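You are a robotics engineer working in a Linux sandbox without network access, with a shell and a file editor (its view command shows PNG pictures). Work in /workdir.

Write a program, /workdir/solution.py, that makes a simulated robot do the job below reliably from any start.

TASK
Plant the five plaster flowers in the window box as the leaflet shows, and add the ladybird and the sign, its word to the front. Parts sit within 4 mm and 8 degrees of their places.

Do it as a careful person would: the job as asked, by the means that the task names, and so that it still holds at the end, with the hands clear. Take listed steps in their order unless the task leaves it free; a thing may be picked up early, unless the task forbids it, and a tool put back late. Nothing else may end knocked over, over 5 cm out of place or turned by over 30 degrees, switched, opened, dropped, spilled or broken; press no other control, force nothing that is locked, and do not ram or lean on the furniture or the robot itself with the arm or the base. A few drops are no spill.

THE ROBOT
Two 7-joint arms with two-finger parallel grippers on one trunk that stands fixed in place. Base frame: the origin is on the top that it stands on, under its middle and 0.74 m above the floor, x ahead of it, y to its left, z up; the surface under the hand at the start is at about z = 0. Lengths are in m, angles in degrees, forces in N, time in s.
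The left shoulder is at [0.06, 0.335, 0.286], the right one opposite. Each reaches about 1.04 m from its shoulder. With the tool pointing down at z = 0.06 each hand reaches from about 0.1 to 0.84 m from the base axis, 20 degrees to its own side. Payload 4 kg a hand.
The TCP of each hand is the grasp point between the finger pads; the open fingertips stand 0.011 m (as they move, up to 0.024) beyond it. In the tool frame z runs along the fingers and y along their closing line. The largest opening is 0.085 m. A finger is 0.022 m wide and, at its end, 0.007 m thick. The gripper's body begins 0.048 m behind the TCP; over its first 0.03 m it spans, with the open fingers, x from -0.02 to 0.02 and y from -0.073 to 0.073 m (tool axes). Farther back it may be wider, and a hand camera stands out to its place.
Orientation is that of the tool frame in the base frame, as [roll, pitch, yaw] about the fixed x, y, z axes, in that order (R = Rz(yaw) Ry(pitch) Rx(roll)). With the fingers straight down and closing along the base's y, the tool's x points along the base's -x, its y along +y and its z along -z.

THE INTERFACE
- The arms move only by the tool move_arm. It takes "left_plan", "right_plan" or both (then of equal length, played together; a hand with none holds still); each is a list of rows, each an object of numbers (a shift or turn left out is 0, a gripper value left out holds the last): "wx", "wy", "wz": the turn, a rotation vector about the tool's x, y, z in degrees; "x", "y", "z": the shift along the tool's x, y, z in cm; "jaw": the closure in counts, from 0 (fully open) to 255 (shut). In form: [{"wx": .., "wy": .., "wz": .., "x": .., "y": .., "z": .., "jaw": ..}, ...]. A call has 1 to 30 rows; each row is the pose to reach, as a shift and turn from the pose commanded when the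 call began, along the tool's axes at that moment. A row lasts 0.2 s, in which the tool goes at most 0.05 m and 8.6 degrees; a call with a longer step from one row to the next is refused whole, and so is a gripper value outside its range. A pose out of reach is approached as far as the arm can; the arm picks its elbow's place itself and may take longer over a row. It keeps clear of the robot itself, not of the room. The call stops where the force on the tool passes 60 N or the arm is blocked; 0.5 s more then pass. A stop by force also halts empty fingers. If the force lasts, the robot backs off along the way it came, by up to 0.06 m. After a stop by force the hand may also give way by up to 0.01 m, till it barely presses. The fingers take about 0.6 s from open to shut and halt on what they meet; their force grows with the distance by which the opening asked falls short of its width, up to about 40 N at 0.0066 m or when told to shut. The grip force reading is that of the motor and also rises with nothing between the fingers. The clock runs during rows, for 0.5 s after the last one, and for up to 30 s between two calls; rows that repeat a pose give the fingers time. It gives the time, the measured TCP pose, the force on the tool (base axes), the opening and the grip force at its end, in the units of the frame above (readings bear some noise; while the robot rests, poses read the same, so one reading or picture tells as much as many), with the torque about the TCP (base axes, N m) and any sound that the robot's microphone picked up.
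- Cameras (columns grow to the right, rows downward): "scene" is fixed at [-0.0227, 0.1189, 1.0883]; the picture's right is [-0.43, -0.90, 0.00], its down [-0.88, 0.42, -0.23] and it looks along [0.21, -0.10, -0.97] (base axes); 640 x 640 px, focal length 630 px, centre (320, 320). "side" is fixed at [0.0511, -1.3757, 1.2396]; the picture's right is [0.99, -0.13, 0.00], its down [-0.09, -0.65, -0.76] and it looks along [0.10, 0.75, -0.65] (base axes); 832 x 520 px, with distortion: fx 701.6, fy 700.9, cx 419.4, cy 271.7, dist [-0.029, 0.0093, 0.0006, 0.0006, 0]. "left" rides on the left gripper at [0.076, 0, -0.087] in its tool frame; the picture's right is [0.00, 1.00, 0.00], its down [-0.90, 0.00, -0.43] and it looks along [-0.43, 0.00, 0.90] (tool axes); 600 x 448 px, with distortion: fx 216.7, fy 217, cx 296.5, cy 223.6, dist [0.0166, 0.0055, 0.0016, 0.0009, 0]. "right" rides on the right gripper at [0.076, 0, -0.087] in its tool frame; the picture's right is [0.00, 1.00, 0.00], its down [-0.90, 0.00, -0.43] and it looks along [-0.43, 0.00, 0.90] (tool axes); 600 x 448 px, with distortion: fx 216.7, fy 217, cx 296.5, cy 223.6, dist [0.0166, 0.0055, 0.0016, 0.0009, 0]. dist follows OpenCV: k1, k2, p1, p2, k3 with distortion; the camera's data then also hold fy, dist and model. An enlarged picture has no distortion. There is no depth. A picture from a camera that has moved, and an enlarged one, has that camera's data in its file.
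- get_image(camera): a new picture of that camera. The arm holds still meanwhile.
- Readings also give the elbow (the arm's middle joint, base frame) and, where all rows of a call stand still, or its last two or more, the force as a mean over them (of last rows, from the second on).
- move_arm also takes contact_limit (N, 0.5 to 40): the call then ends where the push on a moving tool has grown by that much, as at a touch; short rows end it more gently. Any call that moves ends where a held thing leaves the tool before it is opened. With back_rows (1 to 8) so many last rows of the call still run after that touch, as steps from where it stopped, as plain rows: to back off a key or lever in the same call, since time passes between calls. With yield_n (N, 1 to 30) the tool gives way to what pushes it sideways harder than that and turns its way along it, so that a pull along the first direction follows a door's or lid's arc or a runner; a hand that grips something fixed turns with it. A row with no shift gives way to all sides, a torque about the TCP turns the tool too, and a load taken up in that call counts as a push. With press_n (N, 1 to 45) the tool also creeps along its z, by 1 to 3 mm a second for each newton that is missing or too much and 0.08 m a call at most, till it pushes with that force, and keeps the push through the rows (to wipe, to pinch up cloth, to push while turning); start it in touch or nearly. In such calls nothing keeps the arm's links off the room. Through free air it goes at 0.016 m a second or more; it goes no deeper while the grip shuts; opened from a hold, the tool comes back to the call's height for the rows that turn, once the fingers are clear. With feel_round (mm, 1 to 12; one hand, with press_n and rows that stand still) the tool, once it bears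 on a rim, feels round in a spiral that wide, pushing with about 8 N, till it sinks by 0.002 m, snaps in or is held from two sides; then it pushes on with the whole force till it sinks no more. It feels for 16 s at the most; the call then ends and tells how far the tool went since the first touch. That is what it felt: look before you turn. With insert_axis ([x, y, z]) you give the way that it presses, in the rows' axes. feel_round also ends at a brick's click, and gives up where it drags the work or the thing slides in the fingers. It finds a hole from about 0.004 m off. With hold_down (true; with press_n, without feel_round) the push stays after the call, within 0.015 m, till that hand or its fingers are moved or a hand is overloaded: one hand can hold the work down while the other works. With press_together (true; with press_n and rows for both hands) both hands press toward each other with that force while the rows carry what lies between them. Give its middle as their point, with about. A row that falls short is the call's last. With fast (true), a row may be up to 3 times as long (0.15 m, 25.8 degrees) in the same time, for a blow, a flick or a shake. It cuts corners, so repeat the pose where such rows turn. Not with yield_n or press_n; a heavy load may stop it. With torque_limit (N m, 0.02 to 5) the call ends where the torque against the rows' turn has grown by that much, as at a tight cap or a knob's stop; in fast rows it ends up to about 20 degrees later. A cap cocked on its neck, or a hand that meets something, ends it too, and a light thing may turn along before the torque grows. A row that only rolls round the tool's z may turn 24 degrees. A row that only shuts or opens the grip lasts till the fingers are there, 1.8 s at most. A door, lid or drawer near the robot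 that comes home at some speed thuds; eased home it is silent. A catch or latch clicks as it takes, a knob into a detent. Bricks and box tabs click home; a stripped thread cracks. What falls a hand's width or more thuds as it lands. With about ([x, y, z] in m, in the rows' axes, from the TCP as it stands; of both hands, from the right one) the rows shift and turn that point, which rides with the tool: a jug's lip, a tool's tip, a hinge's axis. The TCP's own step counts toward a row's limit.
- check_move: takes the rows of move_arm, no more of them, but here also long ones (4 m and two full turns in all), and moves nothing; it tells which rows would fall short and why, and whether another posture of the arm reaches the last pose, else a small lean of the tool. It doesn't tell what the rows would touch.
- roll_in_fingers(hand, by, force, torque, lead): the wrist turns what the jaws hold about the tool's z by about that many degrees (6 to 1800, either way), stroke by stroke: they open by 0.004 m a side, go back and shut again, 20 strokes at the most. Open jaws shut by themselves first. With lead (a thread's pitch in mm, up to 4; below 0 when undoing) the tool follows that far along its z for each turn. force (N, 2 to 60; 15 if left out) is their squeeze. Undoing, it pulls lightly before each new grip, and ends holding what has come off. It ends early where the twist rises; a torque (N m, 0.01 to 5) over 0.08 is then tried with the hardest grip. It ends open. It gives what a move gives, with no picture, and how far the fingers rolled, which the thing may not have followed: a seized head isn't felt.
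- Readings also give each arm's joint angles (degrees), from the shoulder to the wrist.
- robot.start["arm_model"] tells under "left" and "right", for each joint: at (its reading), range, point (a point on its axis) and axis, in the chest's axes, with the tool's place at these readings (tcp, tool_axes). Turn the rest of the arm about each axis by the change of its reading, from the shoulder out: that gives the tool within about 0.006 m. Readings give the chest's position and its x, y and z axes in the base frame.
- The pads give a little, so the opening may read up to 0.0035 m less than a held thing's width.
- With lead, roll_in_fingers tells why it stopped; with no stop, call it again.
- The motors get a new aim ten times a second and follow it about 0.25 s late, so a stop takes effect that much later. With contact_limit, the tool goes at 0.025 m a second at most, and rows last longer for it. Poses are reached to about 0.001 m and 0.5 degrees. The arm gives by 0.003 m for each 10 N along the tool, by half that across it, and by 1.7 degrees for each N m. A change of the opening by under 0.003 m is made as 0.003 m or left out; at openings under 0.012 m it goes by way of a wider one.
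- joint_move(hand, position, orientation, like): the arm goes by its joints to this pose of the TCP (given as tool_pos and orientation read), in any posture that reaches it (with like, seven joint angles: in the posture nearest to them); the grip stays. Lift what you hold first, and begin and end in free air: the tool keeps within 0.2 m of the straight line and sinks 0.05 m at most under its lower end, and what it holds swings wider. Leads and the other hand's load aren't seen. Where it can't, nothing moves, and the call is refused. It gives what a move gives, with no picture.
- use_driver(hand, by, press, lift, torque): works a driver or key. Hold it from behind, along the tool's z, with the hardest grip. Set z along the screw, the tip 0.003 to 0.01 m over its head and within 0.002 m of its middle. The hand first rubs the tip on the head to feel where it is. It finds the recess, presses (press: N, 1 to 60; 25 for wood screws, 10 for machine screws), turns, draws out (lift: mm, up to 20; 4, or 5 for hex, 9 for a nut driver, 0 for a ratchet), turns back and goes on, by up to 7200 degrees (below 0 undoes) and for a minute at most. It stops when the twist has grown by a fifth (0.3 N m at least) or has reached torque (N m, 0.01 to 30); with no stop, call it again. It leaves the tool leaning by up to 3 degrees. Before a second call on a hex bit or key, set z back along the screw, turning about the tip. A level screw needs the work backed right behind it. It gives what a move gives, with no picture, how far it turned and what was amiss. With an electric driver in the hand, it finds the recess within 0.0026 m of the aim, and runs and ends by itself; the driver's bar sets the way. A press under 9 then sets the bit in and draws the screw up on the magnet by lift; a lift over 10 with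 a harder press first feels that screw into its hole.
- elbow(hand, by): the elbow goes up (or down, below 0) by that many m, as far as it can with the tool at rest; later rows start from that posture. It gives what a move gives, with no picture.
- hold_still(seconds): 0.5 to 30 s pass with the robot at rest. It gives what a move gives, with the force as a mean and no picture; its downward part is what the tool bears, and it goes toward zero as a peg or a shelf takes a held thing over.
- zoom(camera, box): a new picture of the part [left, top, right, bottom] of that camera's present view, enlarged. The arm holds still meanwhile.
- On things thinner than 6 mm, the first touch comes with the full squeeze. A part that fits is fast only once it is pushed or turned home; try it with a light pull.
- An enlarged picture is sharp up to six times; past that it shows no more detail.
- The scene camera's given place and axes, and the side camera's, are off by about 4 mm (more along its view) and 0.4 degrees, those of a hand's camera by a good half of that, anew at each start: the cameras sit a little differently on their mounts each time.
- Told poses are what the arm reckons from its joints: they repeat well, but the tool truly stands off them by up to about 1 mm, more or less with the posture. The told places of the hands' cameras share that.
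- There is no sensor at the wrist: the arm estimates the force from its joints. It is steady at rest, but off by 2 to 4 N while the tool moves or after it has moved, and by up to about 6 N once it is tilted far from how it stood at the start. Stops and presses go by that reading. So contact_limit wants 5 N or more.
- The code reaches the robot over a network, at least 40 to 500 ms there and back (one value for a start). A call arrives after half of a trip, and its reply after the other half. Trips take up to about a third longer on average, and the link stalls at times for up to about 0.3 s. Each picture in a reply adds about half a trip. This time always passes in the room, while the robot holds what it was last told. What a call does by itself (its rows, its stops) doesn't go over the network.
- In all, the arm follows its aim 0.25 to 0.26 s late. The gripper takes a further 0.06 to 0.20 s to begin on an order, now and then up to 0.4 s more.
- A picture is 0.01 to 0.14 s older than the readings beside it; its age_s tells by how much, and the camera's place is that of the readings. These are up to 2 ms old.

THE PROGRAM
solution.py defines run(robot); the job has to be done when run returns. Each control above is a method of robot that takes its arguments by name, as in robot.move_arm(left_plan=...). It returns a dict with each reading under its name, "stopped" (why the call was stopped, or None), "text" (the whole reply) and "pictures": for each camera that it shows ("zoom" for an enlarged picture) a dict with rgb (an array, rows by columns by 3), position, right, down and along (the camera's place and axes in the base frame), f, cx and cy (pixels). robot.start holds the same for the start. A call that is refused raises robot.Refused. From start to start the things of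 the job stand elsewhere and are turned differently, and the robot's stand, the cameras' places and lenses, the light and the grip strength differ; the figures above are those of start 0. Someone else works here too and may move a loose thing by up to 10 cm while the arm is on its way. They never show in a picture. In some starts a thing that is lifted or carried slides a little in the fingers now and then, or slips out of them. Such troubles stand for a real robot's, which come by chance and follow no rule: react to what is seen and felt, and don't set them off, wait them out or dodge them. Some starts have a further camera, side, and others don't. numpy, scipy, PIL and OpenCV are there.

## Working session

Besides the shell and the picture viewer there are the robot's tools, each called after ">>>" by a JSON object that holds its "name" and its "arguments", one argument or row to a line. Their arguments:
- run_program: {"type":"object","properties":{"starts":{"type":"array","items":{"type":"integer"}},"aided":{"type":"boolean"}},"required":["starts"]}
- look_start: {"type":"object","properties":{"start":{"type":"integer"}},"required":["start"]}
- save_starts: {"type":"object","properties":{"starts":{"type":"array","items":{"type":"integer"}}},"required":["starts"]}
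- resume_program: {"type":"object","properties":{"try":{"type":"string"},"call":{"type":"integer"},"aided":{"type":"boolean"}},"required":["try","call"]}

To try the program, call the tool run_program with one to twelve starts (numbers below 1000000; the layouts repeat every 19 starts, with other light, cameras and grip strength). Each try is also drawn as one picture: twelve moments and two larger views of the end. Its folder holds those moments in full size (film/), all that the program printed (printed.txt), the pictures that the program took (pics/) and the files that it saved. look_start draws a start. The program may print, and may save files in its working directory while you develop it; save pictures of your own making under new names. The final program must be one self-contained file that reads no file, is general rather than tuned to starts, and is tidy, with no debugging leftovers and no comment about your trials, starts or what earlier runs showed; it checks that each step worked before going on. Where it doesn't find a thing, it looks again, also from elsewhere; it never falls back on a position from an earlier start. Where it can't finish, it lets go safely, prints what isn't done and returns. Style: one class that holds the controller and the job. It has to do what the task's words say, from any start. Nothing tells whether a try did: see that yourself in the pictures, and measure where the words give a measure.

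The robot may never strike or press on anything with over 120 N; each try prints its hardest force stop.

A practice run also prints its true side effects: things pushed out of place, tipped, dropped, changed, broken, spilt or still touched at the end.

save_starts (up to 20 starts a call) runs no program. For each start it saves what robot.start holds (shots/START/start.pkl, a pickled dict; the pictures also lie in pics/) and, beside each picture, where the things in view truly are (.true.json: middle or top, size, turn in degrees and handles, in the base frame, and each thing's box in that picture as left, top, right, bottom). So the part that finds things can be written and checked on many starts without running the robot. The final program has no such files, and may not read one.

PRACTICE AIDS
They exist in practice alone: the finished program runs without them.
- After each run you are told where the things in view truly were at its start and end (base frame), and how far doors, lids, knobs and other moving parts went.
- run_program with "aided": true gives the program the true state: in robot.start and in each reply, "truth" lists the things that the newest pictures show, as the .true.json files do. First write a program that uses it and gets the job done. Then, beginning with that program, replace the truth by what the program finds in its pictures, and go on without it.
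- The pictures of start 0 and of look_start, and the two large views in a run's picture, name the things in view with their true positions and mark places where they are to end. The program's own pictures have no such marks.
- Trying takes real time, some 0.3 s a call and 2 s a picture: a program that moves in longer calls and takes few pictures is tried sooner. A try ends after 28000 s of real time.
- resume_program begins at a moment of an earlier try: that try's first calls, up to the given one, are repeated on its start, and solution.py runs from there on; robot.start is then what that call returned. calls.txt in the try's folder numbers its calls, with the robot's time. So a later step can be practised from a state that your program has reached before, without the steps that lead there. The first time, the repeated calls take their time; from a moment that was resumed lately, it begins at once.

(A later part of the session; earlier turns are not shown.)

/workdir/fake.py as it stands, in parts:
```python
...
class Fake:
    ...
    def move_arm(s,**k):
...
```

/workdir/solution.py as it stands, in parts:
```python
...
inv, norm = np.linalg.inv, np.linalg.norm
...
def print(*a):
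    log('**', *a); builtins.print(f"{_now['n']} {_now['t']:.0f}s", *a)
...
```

```bash
cd /workdir && sed -n 262,298p src/e_job.py; cat src/z_dev.py; ls runs runs/009_start6 | head -40
```

```text
    def assembly(self, thing):
        """The planter or the rack with all that is on it, and the colours to know it by."""
        pieces = [piece for part in sorted(self.riders(thing), key=lambda part: part.pose[2, 3] * (part.kind.fold < 24))
                  for piece in moved(part.kind.shown, inv(thing.pose) @ part.pose)]
        materials = [material for material, _ in [*thing.shape.pieces, *pieces]]
        return solid(*thing.shape.pieces, *pieces), [thing.colour] + [colour for colour in ('green', 'ring') if colour in materials][:1]

    def spot(self, thing, views):
        """Look for the planter or the rack all over these pictures. Tells whether it was found."""
        (shape, colours), least = self.assembly(thing), 0.7
        best = None
        for view in views:
            for middle, _ in patches(view, thing.colour, thing.shape.skin[:, 2].max(), 0.006, 0.07):
                pose, cover, share = recognise(view, shape, colours, frame(*middle[:2]), range(0, 360, 8), 0.07)
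                score = (cover + share / 2) * in_sight(view, shape, pose) ** 0.25
                if score > least:
                    least, best = score, pose
            if least > 0.95:
                break
        if best is not None:
            self.shift(thing, best)
        return best is not None

    def find(self, thing):
        if not any(self.spot(thing, [self.look(camera)]) for camera in self.tour()):
            raise RuntimeError(f'the {thing.name} is nowhere to be seen')

    def planter_stands(self, hand):
        """Whether the planter is still where it was."""
        before = self.planter.pose
        pose, share = fit(self.look(hand), self.assembly(self.planter)[0], ['soil'], before, [0.003, 0.003, 0, 0, 0, 0.02], 3 * MM)
        if share < 0.3 and self.spot(self.planter, (self.look(camera) for camera in self.fixed)):
            return close(before, self.planter.pose, 0.008, 3)
        return True

    def calibrate(self, hand):
        """Fit a hand camera's mount and the planter's pose to pictures of the rings from all round. Returns the pictures."""
import os, pickle, time, builtins, traceback
np.set_printoptions(precision=2, suppress=True, linewidth=200)
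cv2.setNumThreads(1)
_log = open('log.txt', 'w', buffering=1)
_now = dict(n=0, t=0, view=None, box=None)
def log(*a): builtins.print(f"{_now['n']:4d} {_now['t']:6.1f}", *a, file=_log)
def print(*a):
    log('**', *a); builtins.print(f"{_now['n']} {_now['t']:.0f}s", *a)
def _mm(g): return '(' + ' '.join(f'{v:.1f}' for v in g[:3] * 1e3) + ' | ' + ' '.join(f'{v:.1f}' for v in g[3:] / DEG) + ')'
def _pose(p): return 'None' if p is None else f'[{p[0,3]*1e3:.1f} {p[1,3]*1e3:.1f} {p[2,3]*1e3:.1f} y{heading(p):.1f} lean{np.degrees(np.arccos(np.clip(abs(p[2,2]),0,1))):.1f}]'
def _pack(reply):
    r = dict(reply); r['pictures'] = {k: {**p, 'rgb': cv2.imencode('.png', np.ascontiguousarray(p['rgb']), [cv2.IMWRITE_PNG_COMPRESSION, 1])[1]} for k, p in (reply.get('pictures') or {}).items()}
    return r
class _Rec:
    def __init__(s, robot):
        s.r, s.start, s.Refused = robot, robot.start, robot.Refused
        s.f = None if hasattr(robot, 'replay') else open('rec.pkl', 'wb')
        if s.f: pickle.dump(('start', {}, _pack(robot.start)), s.f)
    def __getattr__(s, name):
        def call(**k):
            try: r = getattr(s.r, name)(**k)
            except s.Refused as e:
                log('REFUSED', name, e)
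                if s.f: pickle.dump((name, k, str(e)), s.f)
                raise
            if s.f: pickle.dump((name, k, _pack(r)), s.f); s.f.flush()
            _now['n'] += 1; _now['t'] = r.get('time', _now['t'])
            h = k.get('hand') or ('left' if 'left_plan' in k else 'right' if 'right_plan' in k else None)
            if h:
                extra = [l for l in r['text'].split('\n') if l and not l.startswith(('left_', 'right_', 'chest', 'time'))]
                what = 'jm' if name == 'joint_move' else 'jaw' if 'jaw' in k[h + '_plan'][0] else 'feel' if 'contact_limit' in k else 'mv'
                log('   ', what, h[0], np.array(r[h + '_tool_pos']) * 1e3, r[h + '_orientation'], 'q', np.int32(np.round(r[h + '_joint angles'])), 'F', r[h + '_wrist_force'], f"w {r[h + '_width']*1e3:.1f}", r[h + '_grasp_force'], *extra)
            return r
        return call
_fits = []
_fit = fit
def fit(view, shape, colours, pose, spread, reach, about=None):
    out = _fit(view, shape, colours, pose, spread, reach, about); _fits.append((view, shape, colours, *out)); return out
def _show(tag):
    os.makedirs('ov', exist_ok=True)
    for view in {id(f[0]): f[0] for f in _fits}.values():
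        im = view.rgb[..., ::-1].copy(); best = {}
        for f in _fits:
            if f[0] is view and f[4] >= best.get(id(f[1]), (0,) * 5)[4] - .03: best[id(f[1])] = f
        for k, (_, shape, colours, pose, share) in enumerate(best.values()):
            for col in colours:
                for p in border(view, shape, inv(view.pose) @ pose, col)[0][::2]:
                    cv2.circle(im, tuple(np.int32(p * 16)), 12, (255, 0, 255) if col not in ('pink', 'purple', 'red') else (0, 255, 255), -1, cv2.LINE_AA, 4)
            cv2.putText(im, f'{colours[0]} {share:.2f}', (4, 34 + 16 * k), 0, .5, (0, 255, 255), 1)
        cv2.putText(im, f"{_now['n']} {tag}", (4, 16), 0, .5, (0, 255, 255), 1)
        cv2.imwrite(f"ov/{_now['n']:04d}_{tag}.jpg", im)
def _wrap(name, after, show=None):
    f = getattr(WindowBox, name)
    def g(self, *a, **k):
        if show and name != 'measure_place': _fits.clear()
        pre = SimpleNamespace(grip=self.grip, planter=self.planter.pose, poses={id(p): p.pose for p in self.parts}, fits=len(_fits))
        try: out = f(self, *a, **k)
        except RuntimeError:
            if show: _show(show + '_fail')
            raise
        after(self, out, pre, *a, **k)
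        if show and name != 'measure_load': _show(show)
        return out
    setattr(WindowBox, name, g)
def _sh(pre): return [round(float(f[4]), 2) for f in _fits[pre.fits:]][-6:]
_wrap('measure', lambda s, o, pre, part, hand: log('measure', part.kind.name, o, _pose(part.pose), _mm(gap(pre.poses[id(part)], part.pose)), _sh(pre)), 'measure')
_wrap('measure_load', lambda s, o, pre, view: log('load', _mm(gap(inv(pre.grip.pose), inv(s.grip.pose))), 'tool axes', _mm(gap(pre.grip.pose, s.grip.pose)), _sh(pre)), 'hover')
_wrap('measure_place', lambda s, o, pre, view, step: log('place', _pose(o), 'planter', _pose(s.planter.pose), 'rel', None if o is None else _mm(gap(pre.planter @ step.place, o)), _sh(pre)), 'hover')
_wrap('planter_stands', lambda s, o, pre, hand: log('stands', o, _sh(pre)), 'stands')
_wrap('lower', lambda s, o, pre, route: log('LOWER', o, 'off', _mm(gap(route.place, s.tools[route.hand] @ inv(route.grip.pose))), 'early', early_release(route)))
_wrap('spot', lambda s, o, pre, thing, views: log('spot', thing.name, o, _pose(thing.pose)))
_wrap('calibrate', lambda s, o, pre, hand: log('calibrated', hand, len(o), _mm(gap(np.eye(4), s.mounts[hand])), _pose(s.planter.pose)))
_wrap('scan', lambda s, o, pre, camera: log('scan', camera, [p.kind.name + _pose(p.pose) for p in s.parts if p.pose is not None and pre.poses[id(p)] is None], 'missing', [p.kind.name for p in s.missing()]), 'scan')
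_wrap('cheapest', lambda s, o, pre, plans: log('plan', f'{o[0]:.2f}', o[1] and (o[1].hand, _pose(o[1].low), f'w {o[1].grip.width*1e3:.0f} tight {o[1].crowding:.2f}')))
_co = WindowBox.carry_out
def _carry_out(self, step):
    log('=====', step.kind.name, f'x {step.place[0,3]*1e3:.0f} cpu {time.process_time():.0f}'); _co(self, step)
    if step.part: log('done', step.kind.name, _mm(gap(self.planter.pose @ step.place, step.part.pose)))
WindowBox.carry_out = _carry_out
def run(robot):
    box = _now['box'] = WindowBox(_Rec(robot)); log('walls', box.walls)
    try: box.run()
    except Exception:
        log(traceback.format_exc()); raise
    log(f'cpu {time.process_time():.0f}')
runs:
002_start0
003_start14
004_start6
005_start14
006_start14
007_start0
007_start1
007_start14
007_start2
007_start3
007_start4
008_start6
009_start6

runs/009_start6:
calls.txt
film
film.png
log.txt
ov
pics
printed.txt
solution.py
```

```bash
cd /workdir && grep -n "LOWER\|stem" runs/009_start6/log.txt | cut -c1-220 | head -70
```

```text
37:  48  108.5 LOWER True off (0.2 0.9 1.9 | 0.2 -0.3 0.2) early 0.0
64:  69  145.9 LOWER False off (0.7 1.0 8.9 | 0.2 -0.1 -0.2) early 0.0
74:  75  155.1 LOWER False off (0.4 0.3 8.5 | 0.1 -0.1 0.0) early 0.0
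84:  81  164.5 LOWER False off (0.3 0.0 8.8 | -0.0 -0.1 -0.1) early 0.0
94:  87  173.8 LOWER False off (0.4 -0.2 8.4 | -0.4 -0.3 0.5) early 0.0
104:  93  182.8 LOWER False off (0.5 0.8 8.7 | 0.2 -0.3 0.0) early 0.0
114:  99  192.0 LOWER False off (0.4 0.3 8.6 | 0.0 -0.0 -0.0) early 0.0
124: 105  201.0 LOWER False off (-0.2 -0.2 8.5 | -0.4 0.1 -0.1) early 0.0
134: 111  210.2 LOWER False off (-0.3 0.6 8.8 | -0.3 0.0 -0.1) early 0.0
144: 117  219.1 LOWER False off (-0.5 0.7 8.6 | 0.1 0.1 -0.1) early 0.0
154: 123  228.0 LOWER False off (0.0 0.1 8.8 | 0.0 -0.1 -0.4) early 0.0
164: 129  237.0 LOWER False off (-0.2 0.3 8.6 | -0.0 -0.1 -0.0) early 0.0
174: 135  245.9 LOWER False off (0.2 -0.3 8.8 | -0.1 0.4 0.0) early 0.0
184: 142  259.2 LOWER False off (0.2 0.3 7.9 | 0.1 0.2 -0.0) early 0.0
188: 145  262.8 ===== long stem x 0 cpu 18
193: 149  268.4 measure long stem True [406.0 373.4 8.0 y-79.0 lean0.2] (-0.4 -0.4 0.0 | -0.2 0.1 0.0) [0.85, 0.86]
207: 160  290.9 LOWER False off (0.3 -0.2 31.1 | 0.0 -0.2 -0.4) early 0.0
210: 162  293.2 ** long stem: it did not go in
217: 166  299.7 LOWER False off (-0.1 0.5 30.2 | 0.2 0.0 0.2) early 0.0
220: 168  302.0 ** long stem: it did not go in
227: 172  308.6 LOWER False off (-0.3 -0.8 30.8 | -0.0 0.3 -0.1) early 0.0
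230: 174  311.1 ** long stem: it did not go in
237: 178  317.7 LOWER False off (-0.4 0.1 30.1 | 0.1 0.2 -0.3) early 0.0
240: 180  319.9 ** long stem: it did not go in
247: 184  326.5 LOWER False off (-0.4 -0.8 30.0 | -0.2 0.2 0.0) early 0.0
250: 186  328.8 ** long stem: it did not go in
257: 190  335.3 LOWER False off (0.2 0.3 29.3 | 0.1 -0.3 -0.0) early 0.0
260: 192  337.5 ** long stem: it did not go in
267: 196  344.1 LOWER False off (-0.2 -0.0 28.7 | 0.3 0.3 0.1) early 0.0
270: 198  346.3 ** long stem: it did not go in
277: 202  352.9 LOWER False off (0.8 0.3 28.8 | 0.3 -0.1 -0.1) early 0.0
280: 204  355.3 ** long stem: it did not go in
287: 208  362.1 LOWER False off (0.3 -0.6 28.5 | 0.1 -0.1 -0.2) early 0.0
290: 210  364.3 ** long stem: it did not go in
297: 214  370.9 LOWER False off (0.4 -1.0 28.3 | -0.1 -0.1 0.3) early 0.0
300: 216  373.3 ** long stem: it did not go in
307: 220  379.9 LOWER False off (0.8 -0.7 27.7 | -0.2 -0.0 -0.1) early 0.0
310: 222  382.4 ** long stem: it did not go in
317: 226  389.1 LOWER False off (-0.1 -0.5 26.7 | 0.2 -0.1 0.1) early 0.0
320: 228  391.4 ** long stem: it did not go in
327: 233  403.0 LOWER False off (0.4 -0.0 20.2 | -0.0 0.1 0.3) early 0.0
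331: 236  406.4 ===== medium stem x -60 cpu 20
335: 239  410.1 measure medium stem True [357.3 363.4 8.0 y-77.8 lean0.2] (0.1 -0.2 0.0 | -0.2 0.1 1.2) [0.8, 0.8]
349: 250  432.4 LOWER False off (0.3 1.9 7.0 | 0.5 0.1 0.1) early 0.0
352: 252  435.1 ** medium stem: it did not go in
359: 256  441.9 LOWER False off (-0.6 -1.3 31.0 | -0.2 0.1 -0.0) early 0.0
362: 258  444.2 ** medium stem: it did not go in
369: 262  450.9 LOWER False off (1.0 -0.2 30.2 | -0.0 -0.1 -0.0) early 0.0
372: 264  453.3 ** medium stem: it did not go in
379: 268  460.0 LOWER False off (0.2 -0.4 23.5 | 0.0 0.4 0.0) early 0.0
382: 270  462.5 ** medium stem: it did not go in
389: 274  469.2 LOWER False off (0.2 0.3 23.7 | 0.2 -0.0 -0.0) early 0.0
392: 276  471.9 ** medium stem: it did not go in
399: 280  478.7 LOWER False off (0.5 -0.6 23.7 | 0.1 0.0 -0.2) early 0.0
402: 282  481.2 ** medium stem: it did not go in
409: 286  488.2 LOWER False off (1.3 -0.1 23.7 | -0.1 -0.1 0.4) early 0.0
412: 288  490.6 ** medium stem: it did not go in
419: 292  497.4 LOWER False off (1.6 -1.1 23.7 | -0.2 -0.3 0.1) early 0.0
422: 294  499.9 ** medium stem: it did not go in
429: 298  506.8 LOWER False off (-0.0 0.1 23.0 | 0.1 0.2 0.1) early 0.0
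432: 300  509.4 ** medium stem: it did not go in
439: 304  516.2 LOWER False off (1.2 -0.8 23.2 | -0.4 -0.2 0.1) early 0.0
442: 306  518.9 ** medium stem: it did not go in
449: 310  526.0 LOWER False off (1.6 -0.8 24.2 | -0.1 -0.3 0.3) early 0.0
452: 312  528.4 ** medium stem: it did not go in
459: 316  535.2 LOWER False off (0.8 0.1 23.7 | 0.1 -0.3 -0.2) early 0.0
462: 318  537.9 ** medium stem: it did not go in
469: 323  549.4 LOWER False off (0.8 -0.2 17.5 | 0.1 -0.0 -0.0) early 0.0
473: 326  553.0 ===== medium stem x 60 cpu 24
477: 329  557.5 measure medium stem True [419.8 304.3 8.0 y-77.0 lean0.2] (0.0 -0.1 0.0 | -0.2 -0.0 2.0) [0.8, 0.82]
```

```bash
cd /workdir && sed -n '52,76p;188,222p;335,352p' runs/009_start6/log.txt | sed 's/ q \[[^]]*\]//' | cut -c1-330; ls runs/009_start6/ov | head -60
```

```text
  60  130.0     feel l [273.6 311.2  59.8] [-179.9, 14.8, 11.4] F [0.2, 0.1, 1.2] w 77.1 0.0 left joints allow a turn about the tool's z of: [290.0, -260.0]
  61  131.7     jaw l [273.7 311.3  60.1] [179.6, 14.9, 11.2] F [0.4, 0.2, 0.8] w 63.5 32.3 left joints allow a turn about the tool's z of: [290.0, -260.0]
  62  133.2     mv l [273.5 311.4  94.5] [179.6, 14.9, 11.2] F [1.0, 1.0, 1.2] w 63.5 32.8 left joints allow a turn about the tool's z of: [290.0, -260.0]
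  63  134.6     mv l [288.8 315.3 152.6] [-179.9, 15.1, 11.5] F [0.2, -0.1, 1.3] w 63.5 32.1 left joints allow a turn about the tool's z of: [290.0, -260.0]
  63  134.6 plan 0.31 ('left', '[332.9 96.1 65.1 y-0.9 lean14.9]', 'w 64 tight 0.28')
  64  136.1     mv l [288.5 315.1 225.2] [-179.9, 15.1, 11.4] F [1.1, -0.4, 0.4] w 63.5 32.4 left joints allow a turn about the tool's z of: [190.0, -170.0]
  65  138.3     jm l [348.4  95.3 224.5] [179.6, 15.0, -0.8] F [0.1, -0.2, -0.2] w 63.5 32.7
  66  140.2     mv l [348.2  97.3 140.5] [179.6, 15.0, -0.8] F [1.4, -0.6, 0.5] w 63.5 32.5 left joints allow a turn about the tool's z of: [280.0, -210.0]
  67  140.2 load (-0.5 -2.9 -1.2 | -2.7 -0.0 -0.2) tool axes (0.6 0.5 -1.7 | -0.1 2.7 -0.2) [0.93, 0.92, 0.91, 0.92, 0.91]
  67  140.2 place [330.2 95.4 28.5 y-90.7 lean0.0] planter [365.1 35.0 0.0 y-90.7 lean0.0] rel (1.4 0.1 0.5 | -0.0 -0.0 -0.0) [1.0]
  68  143.8     feel l [333.9  97.3  83.9] [179.5, 12.0, -0.8] F [-0.2, 0.1, 0.8] w 63.5 32.1 left joints allow a turn about the tool's z of: [280.0, -210.0]
  69  145.9     feel l [334.8  93.5  76. ] [179.5, 12.0, -0.8] F [-0.2, 0.0, 2.5] w 63.5 32.2 left joints allow a turn about the tool's z of: [280.0, -210.0] stopped in row 7 (left hand): the force on the tool changed by as much as was asked; the commanded pose now lies on the row's line, as far along as the tool got
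  69  145.9 LOWER False off (0.7 1.0 8.9 | 0.2 -0.1 -0.2) early 0.0
  70  146.9     mv l [334.5  93.3  83.8] [179.5, 12.0, -0.8] F [-0.3, 0.2, 0.8] w 63.5 32.3 left joints allow a turn about the tool's z of: [280.0, -210.0]
  71  148.4     mv l [347.3  94.7 143.2] [179.9, 12.3, -0.2] F [0.9, -1.0, 0.8] w 63.5 32.4 left joints allow a turn about the tool's z of: [280.0, -210.0]
  71  148.4 ** sign: it did not go in
  71  148.4 plan 0.19 ('left', '[333.9 94.2 66.6 y-0.6 lean12.2]', 'w 64 tight 0.17')
  72  149.4     mv l [345.9  94.7 141.6] [179.4, 12.4, -0.8] F [0.6, -0.1, 0.5] w 63.5 32.2 left joints allow a turn about the tool's z of: [280.0, -210.0]
  73  149.4 load (-0.1 -0.3 -0.3 | -0.1 -0.0 0.2) tool axes (0.1 0.1 -0.3 | 0.0 0.1 0.2) [0.91]
  73  149.4 place [330.0 95.5 28.6 y-90.7 lean0.0] planter [364.9 35.1 0.0 y-90.7 lean0.0] rel (-0.1 -0.2 0.6 | -0.0 -0.0 -0.0) [1.0]
  74  153.0     feel l [334.9  96.4  84.4] [179.4, 11.9, -0.8] F [0.4, -0.1, 1.2] w 63.5 32.5 left joints allow a turn about the tool's z of: [280.0, -210.0]
  75  155.1     feel l [334.2  93.8  76. ] [179.5, 11.9, -0.8] F [1.2, -0.8, 2.0] w 63.5 32.6 left joints allow a turn about the tool's z of: [280.0, -210.0] stopped in row 8 (left hand): the force on the tool changed by as much as was asked; the commanded pose now lies on the row's line, as far along as the tool got
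  75  155.1 LOWER False off (0.4 0.3 8.5 | 0.1 -0.1 0.0) early 0.0
  76  156.2     mv l [333.7  94.1  84.5] [180.0, 11.8, -0.7] F [1.0, -1.2, 0.2] w 63.5 32.5 left joints allow a turn about the tool's z of: [280.0, -210.0]
  77  157.6     mv l [346.8  95.1 142.8] [179.5, 11.9, -0.9] F [1.0, -0.8, 0.9] w 63.5 32.1 left joints allow a turn about the tool's z of: [280.0, -210.0]
 145  262.8 ===== long stem x 0 cpu 18
 145  262.8 plan 0.14 ('left', '[406.5 373.1 144.6 y41.0 lean0.0]', 'w 10 tight 0.00')
 146  264.5     mv l [287.4 313.1 200.3] [180.0, 12.3, 10.9] F [0.2, 0.4, 0.8] w 77.7 0.1 left joints allow a turn about the tool's z of: [190.0, -170.0]
 147  266.6     jm l [406.6 372.9 321.7] [179.8, 0.1, 41.2] F [-0.4, 0.5, 0.7] w 77.7 0.0
 148  268.4     mv l [406.5 373.3 239.6] [-179.7, -0.1, 40.6] F [0.7, -0.1, 1.4] w 77.7 0.1 left joints allow a turn about the tool's z of: [220.0, -150.0]
 149  268.4 measure long stem True [406.0 373.4 8.0 y-79.0 lean0.2] (-0.4 -0.4 0.0 | -0.2 0.1 0.0) [0.85, 0.86]
 150  270.1     jaw l [406.5 373.4 239.8] [-179.7, -0.1, 40.6] F [0.8, -0.3, 1.5] w 24.4 0.1 left joints allow a turn about the tool's z of: [220.0, -150.0]
 151  275.3     feel l [406.6 373.4 144.7] [180.0, 0.3, 41.1] F [0.4, 0.0, 1.0] w 24.4 0.1 left joints allow a turn about the tool's z of: [290.0, -220.0]
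 152  276.5     jaw l [406.7 373.4 144.6] [180.0, 0.3, 41.2] F [0.3, 0.2, 0.9] w 9.9 20.5 left joints allow a turn about the tool's z of: [290.0, -220.0]
 153  278.0     mv l [406.1 373.2 179.3] [179.9, 0.2, 41.1] F [0.5, 1.0, 0.6] w 9.9 20.7 left joints allow a turn about the tool's z of: [290.0, -220.0]
 154  279.4     mv l [406.7 372.9 239.9] [-179.7, 0.0, 41.1] F [0.2, -1.8, 0.5] w 9.9 20.4 left joints allow a turn about the tool's z of: [220.0, -150.0]
 154  279.4 plan 0.05 ('left', '[387.3 35.0 144.6 y29.4 lean0.2]', 'w 10 tight 0.00')
 155  280.9     mv l [406.8 373.1 321.4] [-179.8, 0.0, 41.2] F [0.9, -0.2, 0.5] w 9.9 21.0 left joints allow a turn about the tool's z of: [210.0, -140.0]
 156  283.9     jm l [386.9  34.9 321.2] [179.8, 0.3, 29.1] F [0.5, 0.7, 1.0] w 9.9 21.0
 157  285.6     mv l [388.4  36.  242. ] [179.8, 0.4, 29.7] F [0.6, -0.1, 1.8] w 9.9 20.1 left joints allow a turn about the tool's z of: [310.0, -160.0]
 158  285.6 load (0.1 1.4 -0.3 | 0.3 -0.0 0.1) tool axes (-0.1 0.6 -0.3 | -0.3 -0.0 0.1) [0.67]
 158  285.6 place [387.1 35.5 8.1 y-90.5 lean0.0] planter [365.1 35.7 0.0 y-90.5 lean0.0] rel (-0.4 0.2 0.1 | -0.0 0.0 0.3) [0.71]
 159  289.1     feel l [387.   37.3 182.3] [179.5, 0.0, 29.7] F [0.6, -0.7, 0.6] w 9.9 20.6 left joints allow a turn about the tool's z of: [310.0, -160.0]
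 160  290.9     feel l [387.7  34.4 176.1] [179.6, 0.0, 29.2] F [1.2, 0.3, 1.0] w 9.9 20.2 left joints allow a turn about the tool's z of: [310.0, -160.0] stopped in row 5 (left hand): the force on the tool changed by as much as was asked; the commanded pose now lies on the row's line, as far along as the tool got
 160  290.9 LOWER False off (0.3 -0.2 31.1 | 0.0 -0.2 -0.4) early 0.0
 161  292.0     mv l [387.6  34.9 183. ] [179.5, -0.1, 29.2] F [1.3, -0.1, 0.5] w 9.9 21.2 left joints allow a turn about the tool's z of: [310.0, -160.0]
 162  293.2     mv l [388.1  35.6 241.9] [179.7, 0.6, 29.7] F [0.6, 0.2, 0.2] w 9.9 20.8 left joints allow a turn about the tool's z of: [310.0, -160.0]
 162  293.2 ** long stem: it did not go in
 162  293.2 plan 0.01 ('left', '[387.7 34.8 144.9 y29.6 lean0.5]', 'w 10 tight 0.00')
 163  294.3     mv l [387.6  34.7 241.8] [179.5, 0.2, 29.7] F [1.0, 0.2, 0.4] w 9.9 20.8 left joints allow a turn about the tool's z of: [310.0, -160.0]
 164  294.3 load (-0.5 0.2 -0.2 | 0.1 0.0 0.1) tool axes (0.4 0.1 -0.2 | -0.1 0.0 0.1) [0.68]
 164  294.3 place [387.0 35.7 8.0 y-90.5 lean0.1] planter [365.0 35.9 0.0 y-90.5 lean0.0] rel (-0.2 -0.2 -0.0 | -0.0 0.0 0.0) [0.7]
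 165  297.8     feel l [387.8  38.1 181.3] [179.5, 0.2, 29.2] F [-0.3, 1.3, 1.6] w 9.9 20.5 left joints allow a turn about the tool's z of: [310.0, -160.0]
 166  299.7     feel l [387.9  35.1 175.3] [179.7, 0.2, 29.7] F [-0.4, -0.5, 1.1] w 9.9 20.3 left joints allow a turn about the tool's z of: [310.0, -160.0] stopped in row 6 (left hand): the force on the tool changed by as much as was asked; the commanded pose now lies on the row's line, as far along as the tool got
 166  299.7 LOWER False off (-0.1 0.5 30.2 | 0.2 0.0 0.2) early 0.0
 167  300.8     mv l [387.8  35.3 182.5] [179.5, 0.1, 29.7] F [-0.1, 0.3, 0.7] w 9.9 20.9 left joints allow a turn about the tool's z of: [310.0, -160.0]
 168  302.0     mv l [387.5  35.8 241.5] [179.5, 0.2, 29.7] F [1.2, -0.8, 0.2] w 9.9 20.4 left joints allow a turn about the tool's z of: [310.0, -160.0]
 168  302.0 ** long stem: it did not go in
 168  302.0 plan 0.02 ('left', '[387.9 35.2 145.1 y29.5 lean0.6]', 'w 10 tight 0.00')
 169  303.1     mv l [388.   35.3 242.3] [179.5, 0.2, 29.2] F [0.5, -0.9, 0.0] w 9.9 20.5 left joints allow a turn about the tool's z of: [310.0, -160.0]
 239  410.1 measure medium stem True [357.3 363.4 8.0 y-77.8 lean0.2] (0.1 -0.2 0.0 | -0.2 0.1 1.2) [0.8, 0.8]
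 240  411.2     jaw l [357.8 362.8 214. ] [-179.9, -0.1, 26.1] F [-0.7, 0.3, 0.8] w 24.1 0.1 left joints allow a turn about the tool's z of: [200.0, -160.0]
 241  416.2     feel l [357.7 363.4 118.8] [179.7, 0.3, 27.1] F [0.4, 0.6, 1.2] w 24.1 0.1 left joints allow a turn about the tool's z of: [280.0, -240.0]
 242  417.3     jaw l [357.5 363.6 118.8] [179.8, 0.3, 27.1] F [0.1, 1.3, 1.1] w 9.9 22.8 left joints allow a turn about the tool's z of: [280.0, -240.0]
 243  418.7     mv l [357.3 363.2 153.6] [179.9, 0.3, 27.1] F [1.2, 0.0, 0.0] w 9.9 22.9 left joints allow a turn about the tool's z of: [280.0, -240.0]
 244  420.2     mv l [358.  363.  213.4] [179.8, 0.3, 27.0] F [0.6, -0.6, 0.7] w 9.9 22.7 left joints allow a turn about the tool's z of: [200.0, -160.0]
 244  420.2 plan 0.05 ('left', '[387.8 95.9 118.8 y-15.7 lean0.3]', 'w 10 tight 0.00')
 245  421.6     mv l [358.1 362.9 295.7] [179.8, 0.3, 27.0] F [1.6, 0.5, 1.5] w 9.9 22.6 left joints allow a turn about the tool's z of: [190.0, -150.0]
 246  424.3     jm l [388.   95.8 296. ] [179.6, 0.3, -15.6] F [1.2, 0.2, 0.7] w 9.9 22.2
 247  426.1     mv l [388.1  96.4 215.5] [179.7, 0.0, -16.0] F [1.4, 0.0, 0.5] w 9.9 22.2 left joints allow a turn about the tool's z of: [260.0, -220.0]
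 248  426.1 load (0.1 1.5 -0.6 | 0.3 0.2 -0.1) tool axes (-0.4 0.8 -0.6 | -0.3 0.2 -0.1) [0.7]
 248  426.1 place [387.9 95.4 8.1 y-90.6 lean0.0] planter [365.3 35.7 0.0 y-90.6 lean0.0] rel (0.2 0.1 0.1 | -0.0 0.0 0.0) [0.71]
 249  429.7     feel l [388.1  97.4 156. ] [179.2, -0.1, -15.6] F [0.3, 0.2, 0.9] w 9.9 22.3 left joints allow a turn about the tool's z of: [260.0, -220.0]
 250  432.4     feel l [388.1  95.8 126.4] [179.8, 0.1, -15.5] F [0.5, 0.2, 2.6] w 9.9 22.6 left joints allow a turn about the tool's z of: [260.0, -220.0] stopped in row 8 (left hand): the force on the tool changed by as much as was asked; the commanded pose now lies on the row's line, as far along as the tool got
 250  432.4 LOWER False off (0.3 1.9 7.0 | 0.5 0.1 0.1) early 0.0
 251  433.8     mv l [387.1  95.4 156.5] [179.4, -0.1, -15.5] F [-0.6, 0.7, 0.5] w 9.9 22.5 left joints allow a turn about the tool's z of: [260.0, -220.0]
 252  435.1     mv l [387.4  95.3 216.3] [179.4, -0.2, -15.5] F [0.3, 0.1, -0.4] w 9.9 22.3 left joints allow a turn about the tool's z of: [260.0, -220.0]
 252  435.1 ** medium stem: it did not go in
0034_scan.jpg
0037_measure.jpg
0046_hover.jpg
0049_stands.jpg
0053_measure.jpg
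0058_measure.jpg
0067_hover.jpg
0073_hover.jpg
0079_hover.jpg
0085_hover.jpg
0091_hover.jpg
0097_hover.jpg
0103_hover.jpg
0109_hover.jpg
0115_hover.jpg
0121_hover.jpg
0127_hover.jpg
0133_hover.jpg
0149_measure.jpg
0158_hover.jpg
0164_hover.jpg
0170_hover.jpg
0176_hover.jpg
0182_hover.jpg
0188_hover.jpg
0194_hover.jpg
0200_hover.jpg
0206_hover.jpg
0212_hover.jpg
0218_hover.jpg
0224_hover.jpg
0239_measure.jpg
0248_hover.jpg
0254_hover.jpg
0260_hover.jpg
0266_hover.jpg
0272_hover.jpg
0278_hover.jpg
0284_hover.jpg
0290_hover.jpg
0296_hover.jpg
0302_hover.jpg
0308_hover.jpg
0314_hover.jpg
0329_measure.jpg
0338_hover.jpg
0344_hover.jpg
0350_hover.jpg
0356_hover.jpg
0362_hover.jpg
0368_hover.jpg
0374_hover.jpg
0380_hover.jpg
0386_hover.jpg
0392_hover.jpg
0398_hover.jpg
0404_hover.jpg
0419_measure.jpg
0428_hover.jpg
0434_hover.jpg
```

View /workdir/runs/009_start6/ov/0158_hover.jpg

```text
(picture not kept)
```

View /workdir/runs/009_start6/ov/0067_hover.jpg

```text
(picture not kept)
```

```bash
cd /workdir && sed -n '150,170p' runs/009_start6/calls.txt | cut -c1-260; ls runs/009_start6/pics | wc -l; ls runs/009_start6/pics | head -5; grep -n "LOWER" runs/009_start6/log.txt | cut -c1-220 | tail -42
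```

```text
150 270.1 s move_arm
151 275.3 s move_arm
152 276.5 s move_arm
153 278.0 s move_arm
154 279.4 s move_arm
155 280.9 s move_arm
156 283.9 s joint_move
157 285.6 s move_arm
158 285.7 s zoom
159 289.1 s move_arm
160 290.9 s move_arm
161 292.0 s move_arm
162 293.2 s move_arm
163 294.3 s move_arm
164 294.4 s zoom
165 297.8 s move_arm
166 299.7 s move_arm
167 300.8 s move_arm
168 302.0 s move_arm
169 303.1 s move_arm
170 303.2 s zoom
218
000_left.json
000_left.png
000_right.json
000_right.png
000_scene.json
449: 310  526.0 LOWER False off (1.6 -0.8 24.2 | -0.1 -0.3 0.3) early 0.0
459: 316  535.2 LOWER False off (0.8 0.1 23.7 | 0.1 -0.3 -0.2) early 0.0
469: 323  549.4 LOWER False off (0.8 -0.2 17.5 | 0.1 -0.0 -0.0) early 0.0
491: 340  579.2 LOWER False off (0.5 -0.4 25.1 | 0.1 -0.0 -0.2) early 0.0
501: 346  588.4 LOWER False off (-0.4 0.0 24.4 | -0.1 -0.1 -0.4) early 0.0
511: 352  597.7 LOWER False off (-0.3 -0.7 24.6 | -0.3 0.0 -0.1) early 0.0
521: 358  607.0 LOWER False off (0.5 -0.0 24.1 | -0.2 -0.2 -0.1) early 0.0
531: 364  616.2 LOWER False off (-1.7 0.5 22.8 | 0.1 0.2 0.2) early 0.0
541: 370  625.4 LOWER False off (1.3 0.5 24.0 | 0.1 -0.5 0.2) early 0.0
551: 376  634.7 LOWER False off (-0.4 0.5 24.0 | -0.1 0.1 0.2) early 0.0
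561: 382  643.9 LOWER False off (-0.2 0.4 23.4 | 0.1 -0.0 0.1) early 0.0
571: 388  653.2 LOWER False off (-0.1 0.5 23.7 | 0.4 -0.1 -0.0) early 0.0
581: 394  662.5 LOWER False off (-0.2 0.6 23.5 | 0.5 0.2 0.1) early 0.0
591: 400  671.7 LOWER False off (-0.7 0.7 23.4 | 0.2 0.4 -0.2) early 0.0
601: 406  681.0 LOWER False off (-1.3 0.7 23.6 | 0.1 0.4 -0.1) early 0.0
611: 413  695.3 LOWER False off (-0.5 -1.6 18.0 | -0.3 0.1 -0.1) early 0.0
633: 430  728.3 LOWER False off (0.5 -0.4 30.5 | -0.2 -0.2 -0.1) early 0.0
643: 436  737.0 LOWER False off (0.6 -0.2 29.5 | -0.2 -0.1 0.0) early 0.0
653: 442  745.9 LOWER False off (0.7 -0.8 25.8 | -0.0 -0.3 -0.1) early 0.0
663: 448  754.9 LOWER False off (-0.1 -0.2 24.9 | -0.1 0.0 -0.1) early 0.0
673: 454  764.3 LOWER False off (-0.2 0.2 24.7 | 0.0 0.0 -0.0) early 0.0
683: 460  773.6 LOWER False off (-0.1 -0.4 24.4 | -0.0 0.2 0.1) early 0.0
693: 466  782.8 LOWER False off (0.2 -0.1 23.7 | -0.3 -0.0 0.1) early 0.0
703: 472  792.0 LOWER False off (0.2 0.2 23.0 | 0.1 0.2 0.1) early 0.0
713: 478  801.4 LOWER False off (0.6 0.3 22.6 | 0.1 -0.2 -0.1) early 0.0
723: 484  810.8 LOWER False off (0.3 0.8 21.1 | 0.1 -0.1 -0.1) early 0.0
733: 490  820.1 LOWER False off (0.0 -0.5 20.7 | 0.0 0.3 -0.1) early 0.0
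743: 496  829.6 LOWER False off (0.7 0.4 22.6 | -0.0 -0.2 -0.2) early 0.0
753: 503  850.0 LOWER False off (-0.2 1.5 -3.3 | 0.1 -0.1 -0.2) early 0.0
776: 521  881.5 LOWER False off (-0.6 -0.2 25.8 | 0.0 0.1 0.3) early 0.0
786: 527  890.8 LOWER False off (-1.2 0.6 25.1 | 0.1 0.3 0.1) early 0.0
796: 533  899.7 LOWER False off (-1.0 0.9 24.2 | 0.3 0.2 -0.5) early 0.0
806: 539  908.9 LOWER False off (0.0 -0.1 24.1 | 0.2 -0.2 0.1) early 0.0
816: 545  918.4 LOWER False off (-0.2 -0.3 24.3 | -0.2 -0.1 0.2) early 0.0
826: 551  928.0 LOWER False off (-1.1 0.5 21.1 | 0.2 0.0 0.2) early 0.0
836: 557  937.6 LOWER False off (-0.6 -0.6 21.2 | -0.2 -0.0 0.1) early 0.0
846: 563  947.0 LOWER False off (-1.1 -0.8 21.6 | -0.2 -0.1 0.1) early 0.0
856: 569  956.4 LOWER False off (-0.0 0.5 21.7 | 0.3 -0.0 0.0) early 0.0
866: 575  966.0 LOWER False off (-1.3 -0.5 23.7 | -0.1 0.4 0.2) early 0.0
876: 581  975.6 LOWER False off (-0.5 -0.3 23.2 | -0.3 0.2 0.3) early 0.0
886: 587  985.2 LOWER False off (-0.9 0.2 24.0 | 0.3 0.4 0.3) early 0.0
896: 594 1002.0 LOWER False off (-0.2 1.5 17.9 | 0.4 0.1 -0.0) early 0.0
```

```bash
cd /workdir && cat build.py && cat > e6.py <<'EOF'
import numpy as np, cv2
from scipy.spatial.transform import Rotation as R
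np.set_printoptions(precision=1, suppress=True, linewidth=200)
H='left'
def pose(r):
    p=np.eye(4); p[:3,:3]=R.from_euler('xyz',r[H+'_orientation'],degrees=True).as_matrix(); p[:3,3]=r[H+'_tool_pos']; return p
def gap(a,b):
    s=np.linalg.inv(a)@b; return np.r_[s[:3,3],R.from_matrix(s[:3,:3]).as_rotvec()]
def T(x=0,y=0,z=0):
    p=np.eye(4); p[:3,3]=np.array([x,y,z])*1e-3; return p
def run(robot):
    f=open('log.txt','w',buffering=1)
    r=robot.move_arm(left_plan=[{'x':0}])
    S=dict(C=pose(r),r=r)
    def show(tag):
        r=S['r']; m=pose(r); C=S['C']
        print(f'{tag:14s} t{r["time"]:.1f}', m[:3,3]*1e3,'err',(m[:3,3]-C[:3,3])*1e3,np.degrees(R.from_matrix(m[:3,:3]@C[:3,:3].T).as_rotvec()),'F',r[H+'_wrist_force'],'T',r[H+'_ft_torque'],'q',r[H+'_joint angles'],r['stopped'],file=f)
    def go(tag,goal,n=1,hold=1,**k):
        g=gap(S['C'],goal); rows=[dict(zip(('x','y','z','wx','wy','wz'),map(float,np.r_[g[:3]*100,np.degrees(g[3:])]*min(i+1,n)/n))) for i in range(n+hold)]
        S['r']=robot.move_arm(left_plan=rows,**k); S['C']=goal; show(tag)
    def hold(s):
        S['r']=robot.hold_still(seconds=s); show('hold')
    top=S['C']; low=T(z=-55)@top
    show('start'); hold(1)
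    go('feel down',low,2,contact_limit=8); hold(1); hold(2); go('same',low)
    go('up',top,2); hold(1)
    go('down2',low,2); hold(1)
    go('up',top,2)
    go('down12',low,12); hold(1)
    go('up',top,2)
    go('feel down12',low,12,contact_limit=8); hold(1)
    for ax in 'xy':
        for v in (1,2,3,2,1,0,-1,-2,-3,-2,-1,0): go(f'{ax}{v}',T(**{ax:v})@low,hold=0)
    want=np.array([0.3875,0.0348])
    for k in range(3):
        go('line up',T(*(want-pose(S['r'])[:2,3])*1e3)@S['C'])
    for k in range(22):
        go(f'in',T(z=-2)@S['C'],hold=2)
        if k%4==0: robot.zoom(camera=H,box=[250,100,350,230])
        if abs(S['r'][H+'_wrist_force'][2])>25: break
    print(S['r']['text'],file=f)
EOF
cp e6.py solution.py
```

```text
import sys,glob
src=''.join(open(f).read() for f in sorted(glob.glob('/workdir/src/[a-e]_*.py')))
if 'dev' in sys.argv: src+='\n\n'+open('/workdir/src/z_dev.py').read()
for a in sys.argv[1:]:
    if a.endswith('.py'): src+='\n\n'+open(a).read()
open('/workdir/solution.py','w').write(src)
print(len(src.splitlines()),'lines')
```

>>> {"name": "resume_program", "arguments": {
  "try": "009_start6",
  "call": 158
}}

```text
start 6: the program ran to its end; ended at 367 s after 71 calls; force stops 0; side effects: wb stem2 is still touched; picture: runs/010_start6/film.png
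truly, at the start (base frame, m): plaster planter middle [0.365, 0.036, 0.023], turned -91.0 degrees; short stem middle [0.32, 0.322, 0.052], turned -79.0 degrees; leaf pair middle [0.48, 0.028, 0.007], turned 19.0 degrees; yellow daisy head middle [0.155, 0.036, 0.011], turned -17.0 degrees; medium stem middle [0.42, 0.305, 0.065], turned -79.0 degrees; leaf pair middle [0.474, 0.133, 0.007], turned 165.0 degrees; purple bud head middle [0.408, -0.195, 0.012], turned 173.0 degrees; long stem middle [0.407, 0.374, 0.078], turned -79.0 degrees; leaf pair middle [0.234, -0.259, 0.007], turned 31.0 degrees; red rose head middle [0.22, -0.178, 0.012], turned 139.0 degrees; medium stem middle [0.358, 0.365, 0.065], turned -79.0 degrees; leaf pair middle [0.165, -0.077, 0.007], turned -128.0 degrees; blue star flower head middle [0.471, -0.316, 0.011], turned 57.0 degrees; short stem middle [0.371, 0.296, 0.052], turned -79.0 degrees; leaf pair middle [0.164, 0.153, 0.007], turned -32.0 degrees; pink daisy head middle [0.586, -0.282, 0.011], turned -94.0 degrees
truly, at the end (base frame, m): plaster planter middle [0.365, 0.036, 0.023], turned -91.0 degrees; short stem middle [0.32, 0.321, 0.052], turned -79.0 degrees; leaf pair middle [0.48, 0.028, 0.007], turned 19.0 degrees; yellow daisy head middle [0.155, 0.036, 0.011], turned -17.0 degrees; medium stem middle [0.42, 0.305, 0.065], turned -79.0 degrees; leaf pair middle [0.474, 0.133, 0.007], turned 165.0 degrees; purple bud head middle [0.408, -0.195, 0.012], turned 173.0 degrees; long stem middle [0.388, 0.035, 0.086], turned -90.0 degrees; leaf pair middle [0.234, -0.259, 0.007], turned 31.0 degrees; red rose head middle [0.22, -0.178, 0.012], turned 139.0 degrees; medium stem middle [0.358, 0.364, 0.065], turned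 -79.0 degrees; leaf pair middle [0.165, -0.077, 0.007], turned -128.0 degrees; blue star flower head middle [0.471, -0.316, 0.011], turned 57.0 degrees; short stem middle [0.371, 0.295, 0.052], turned -79.0 degrees; leaf pair middle [0.164, 0.153, 0.007], turned -32.0 degrees; pink daisy head middle [0.586, -0.282, 0.011], turned -94.0 degrees
```

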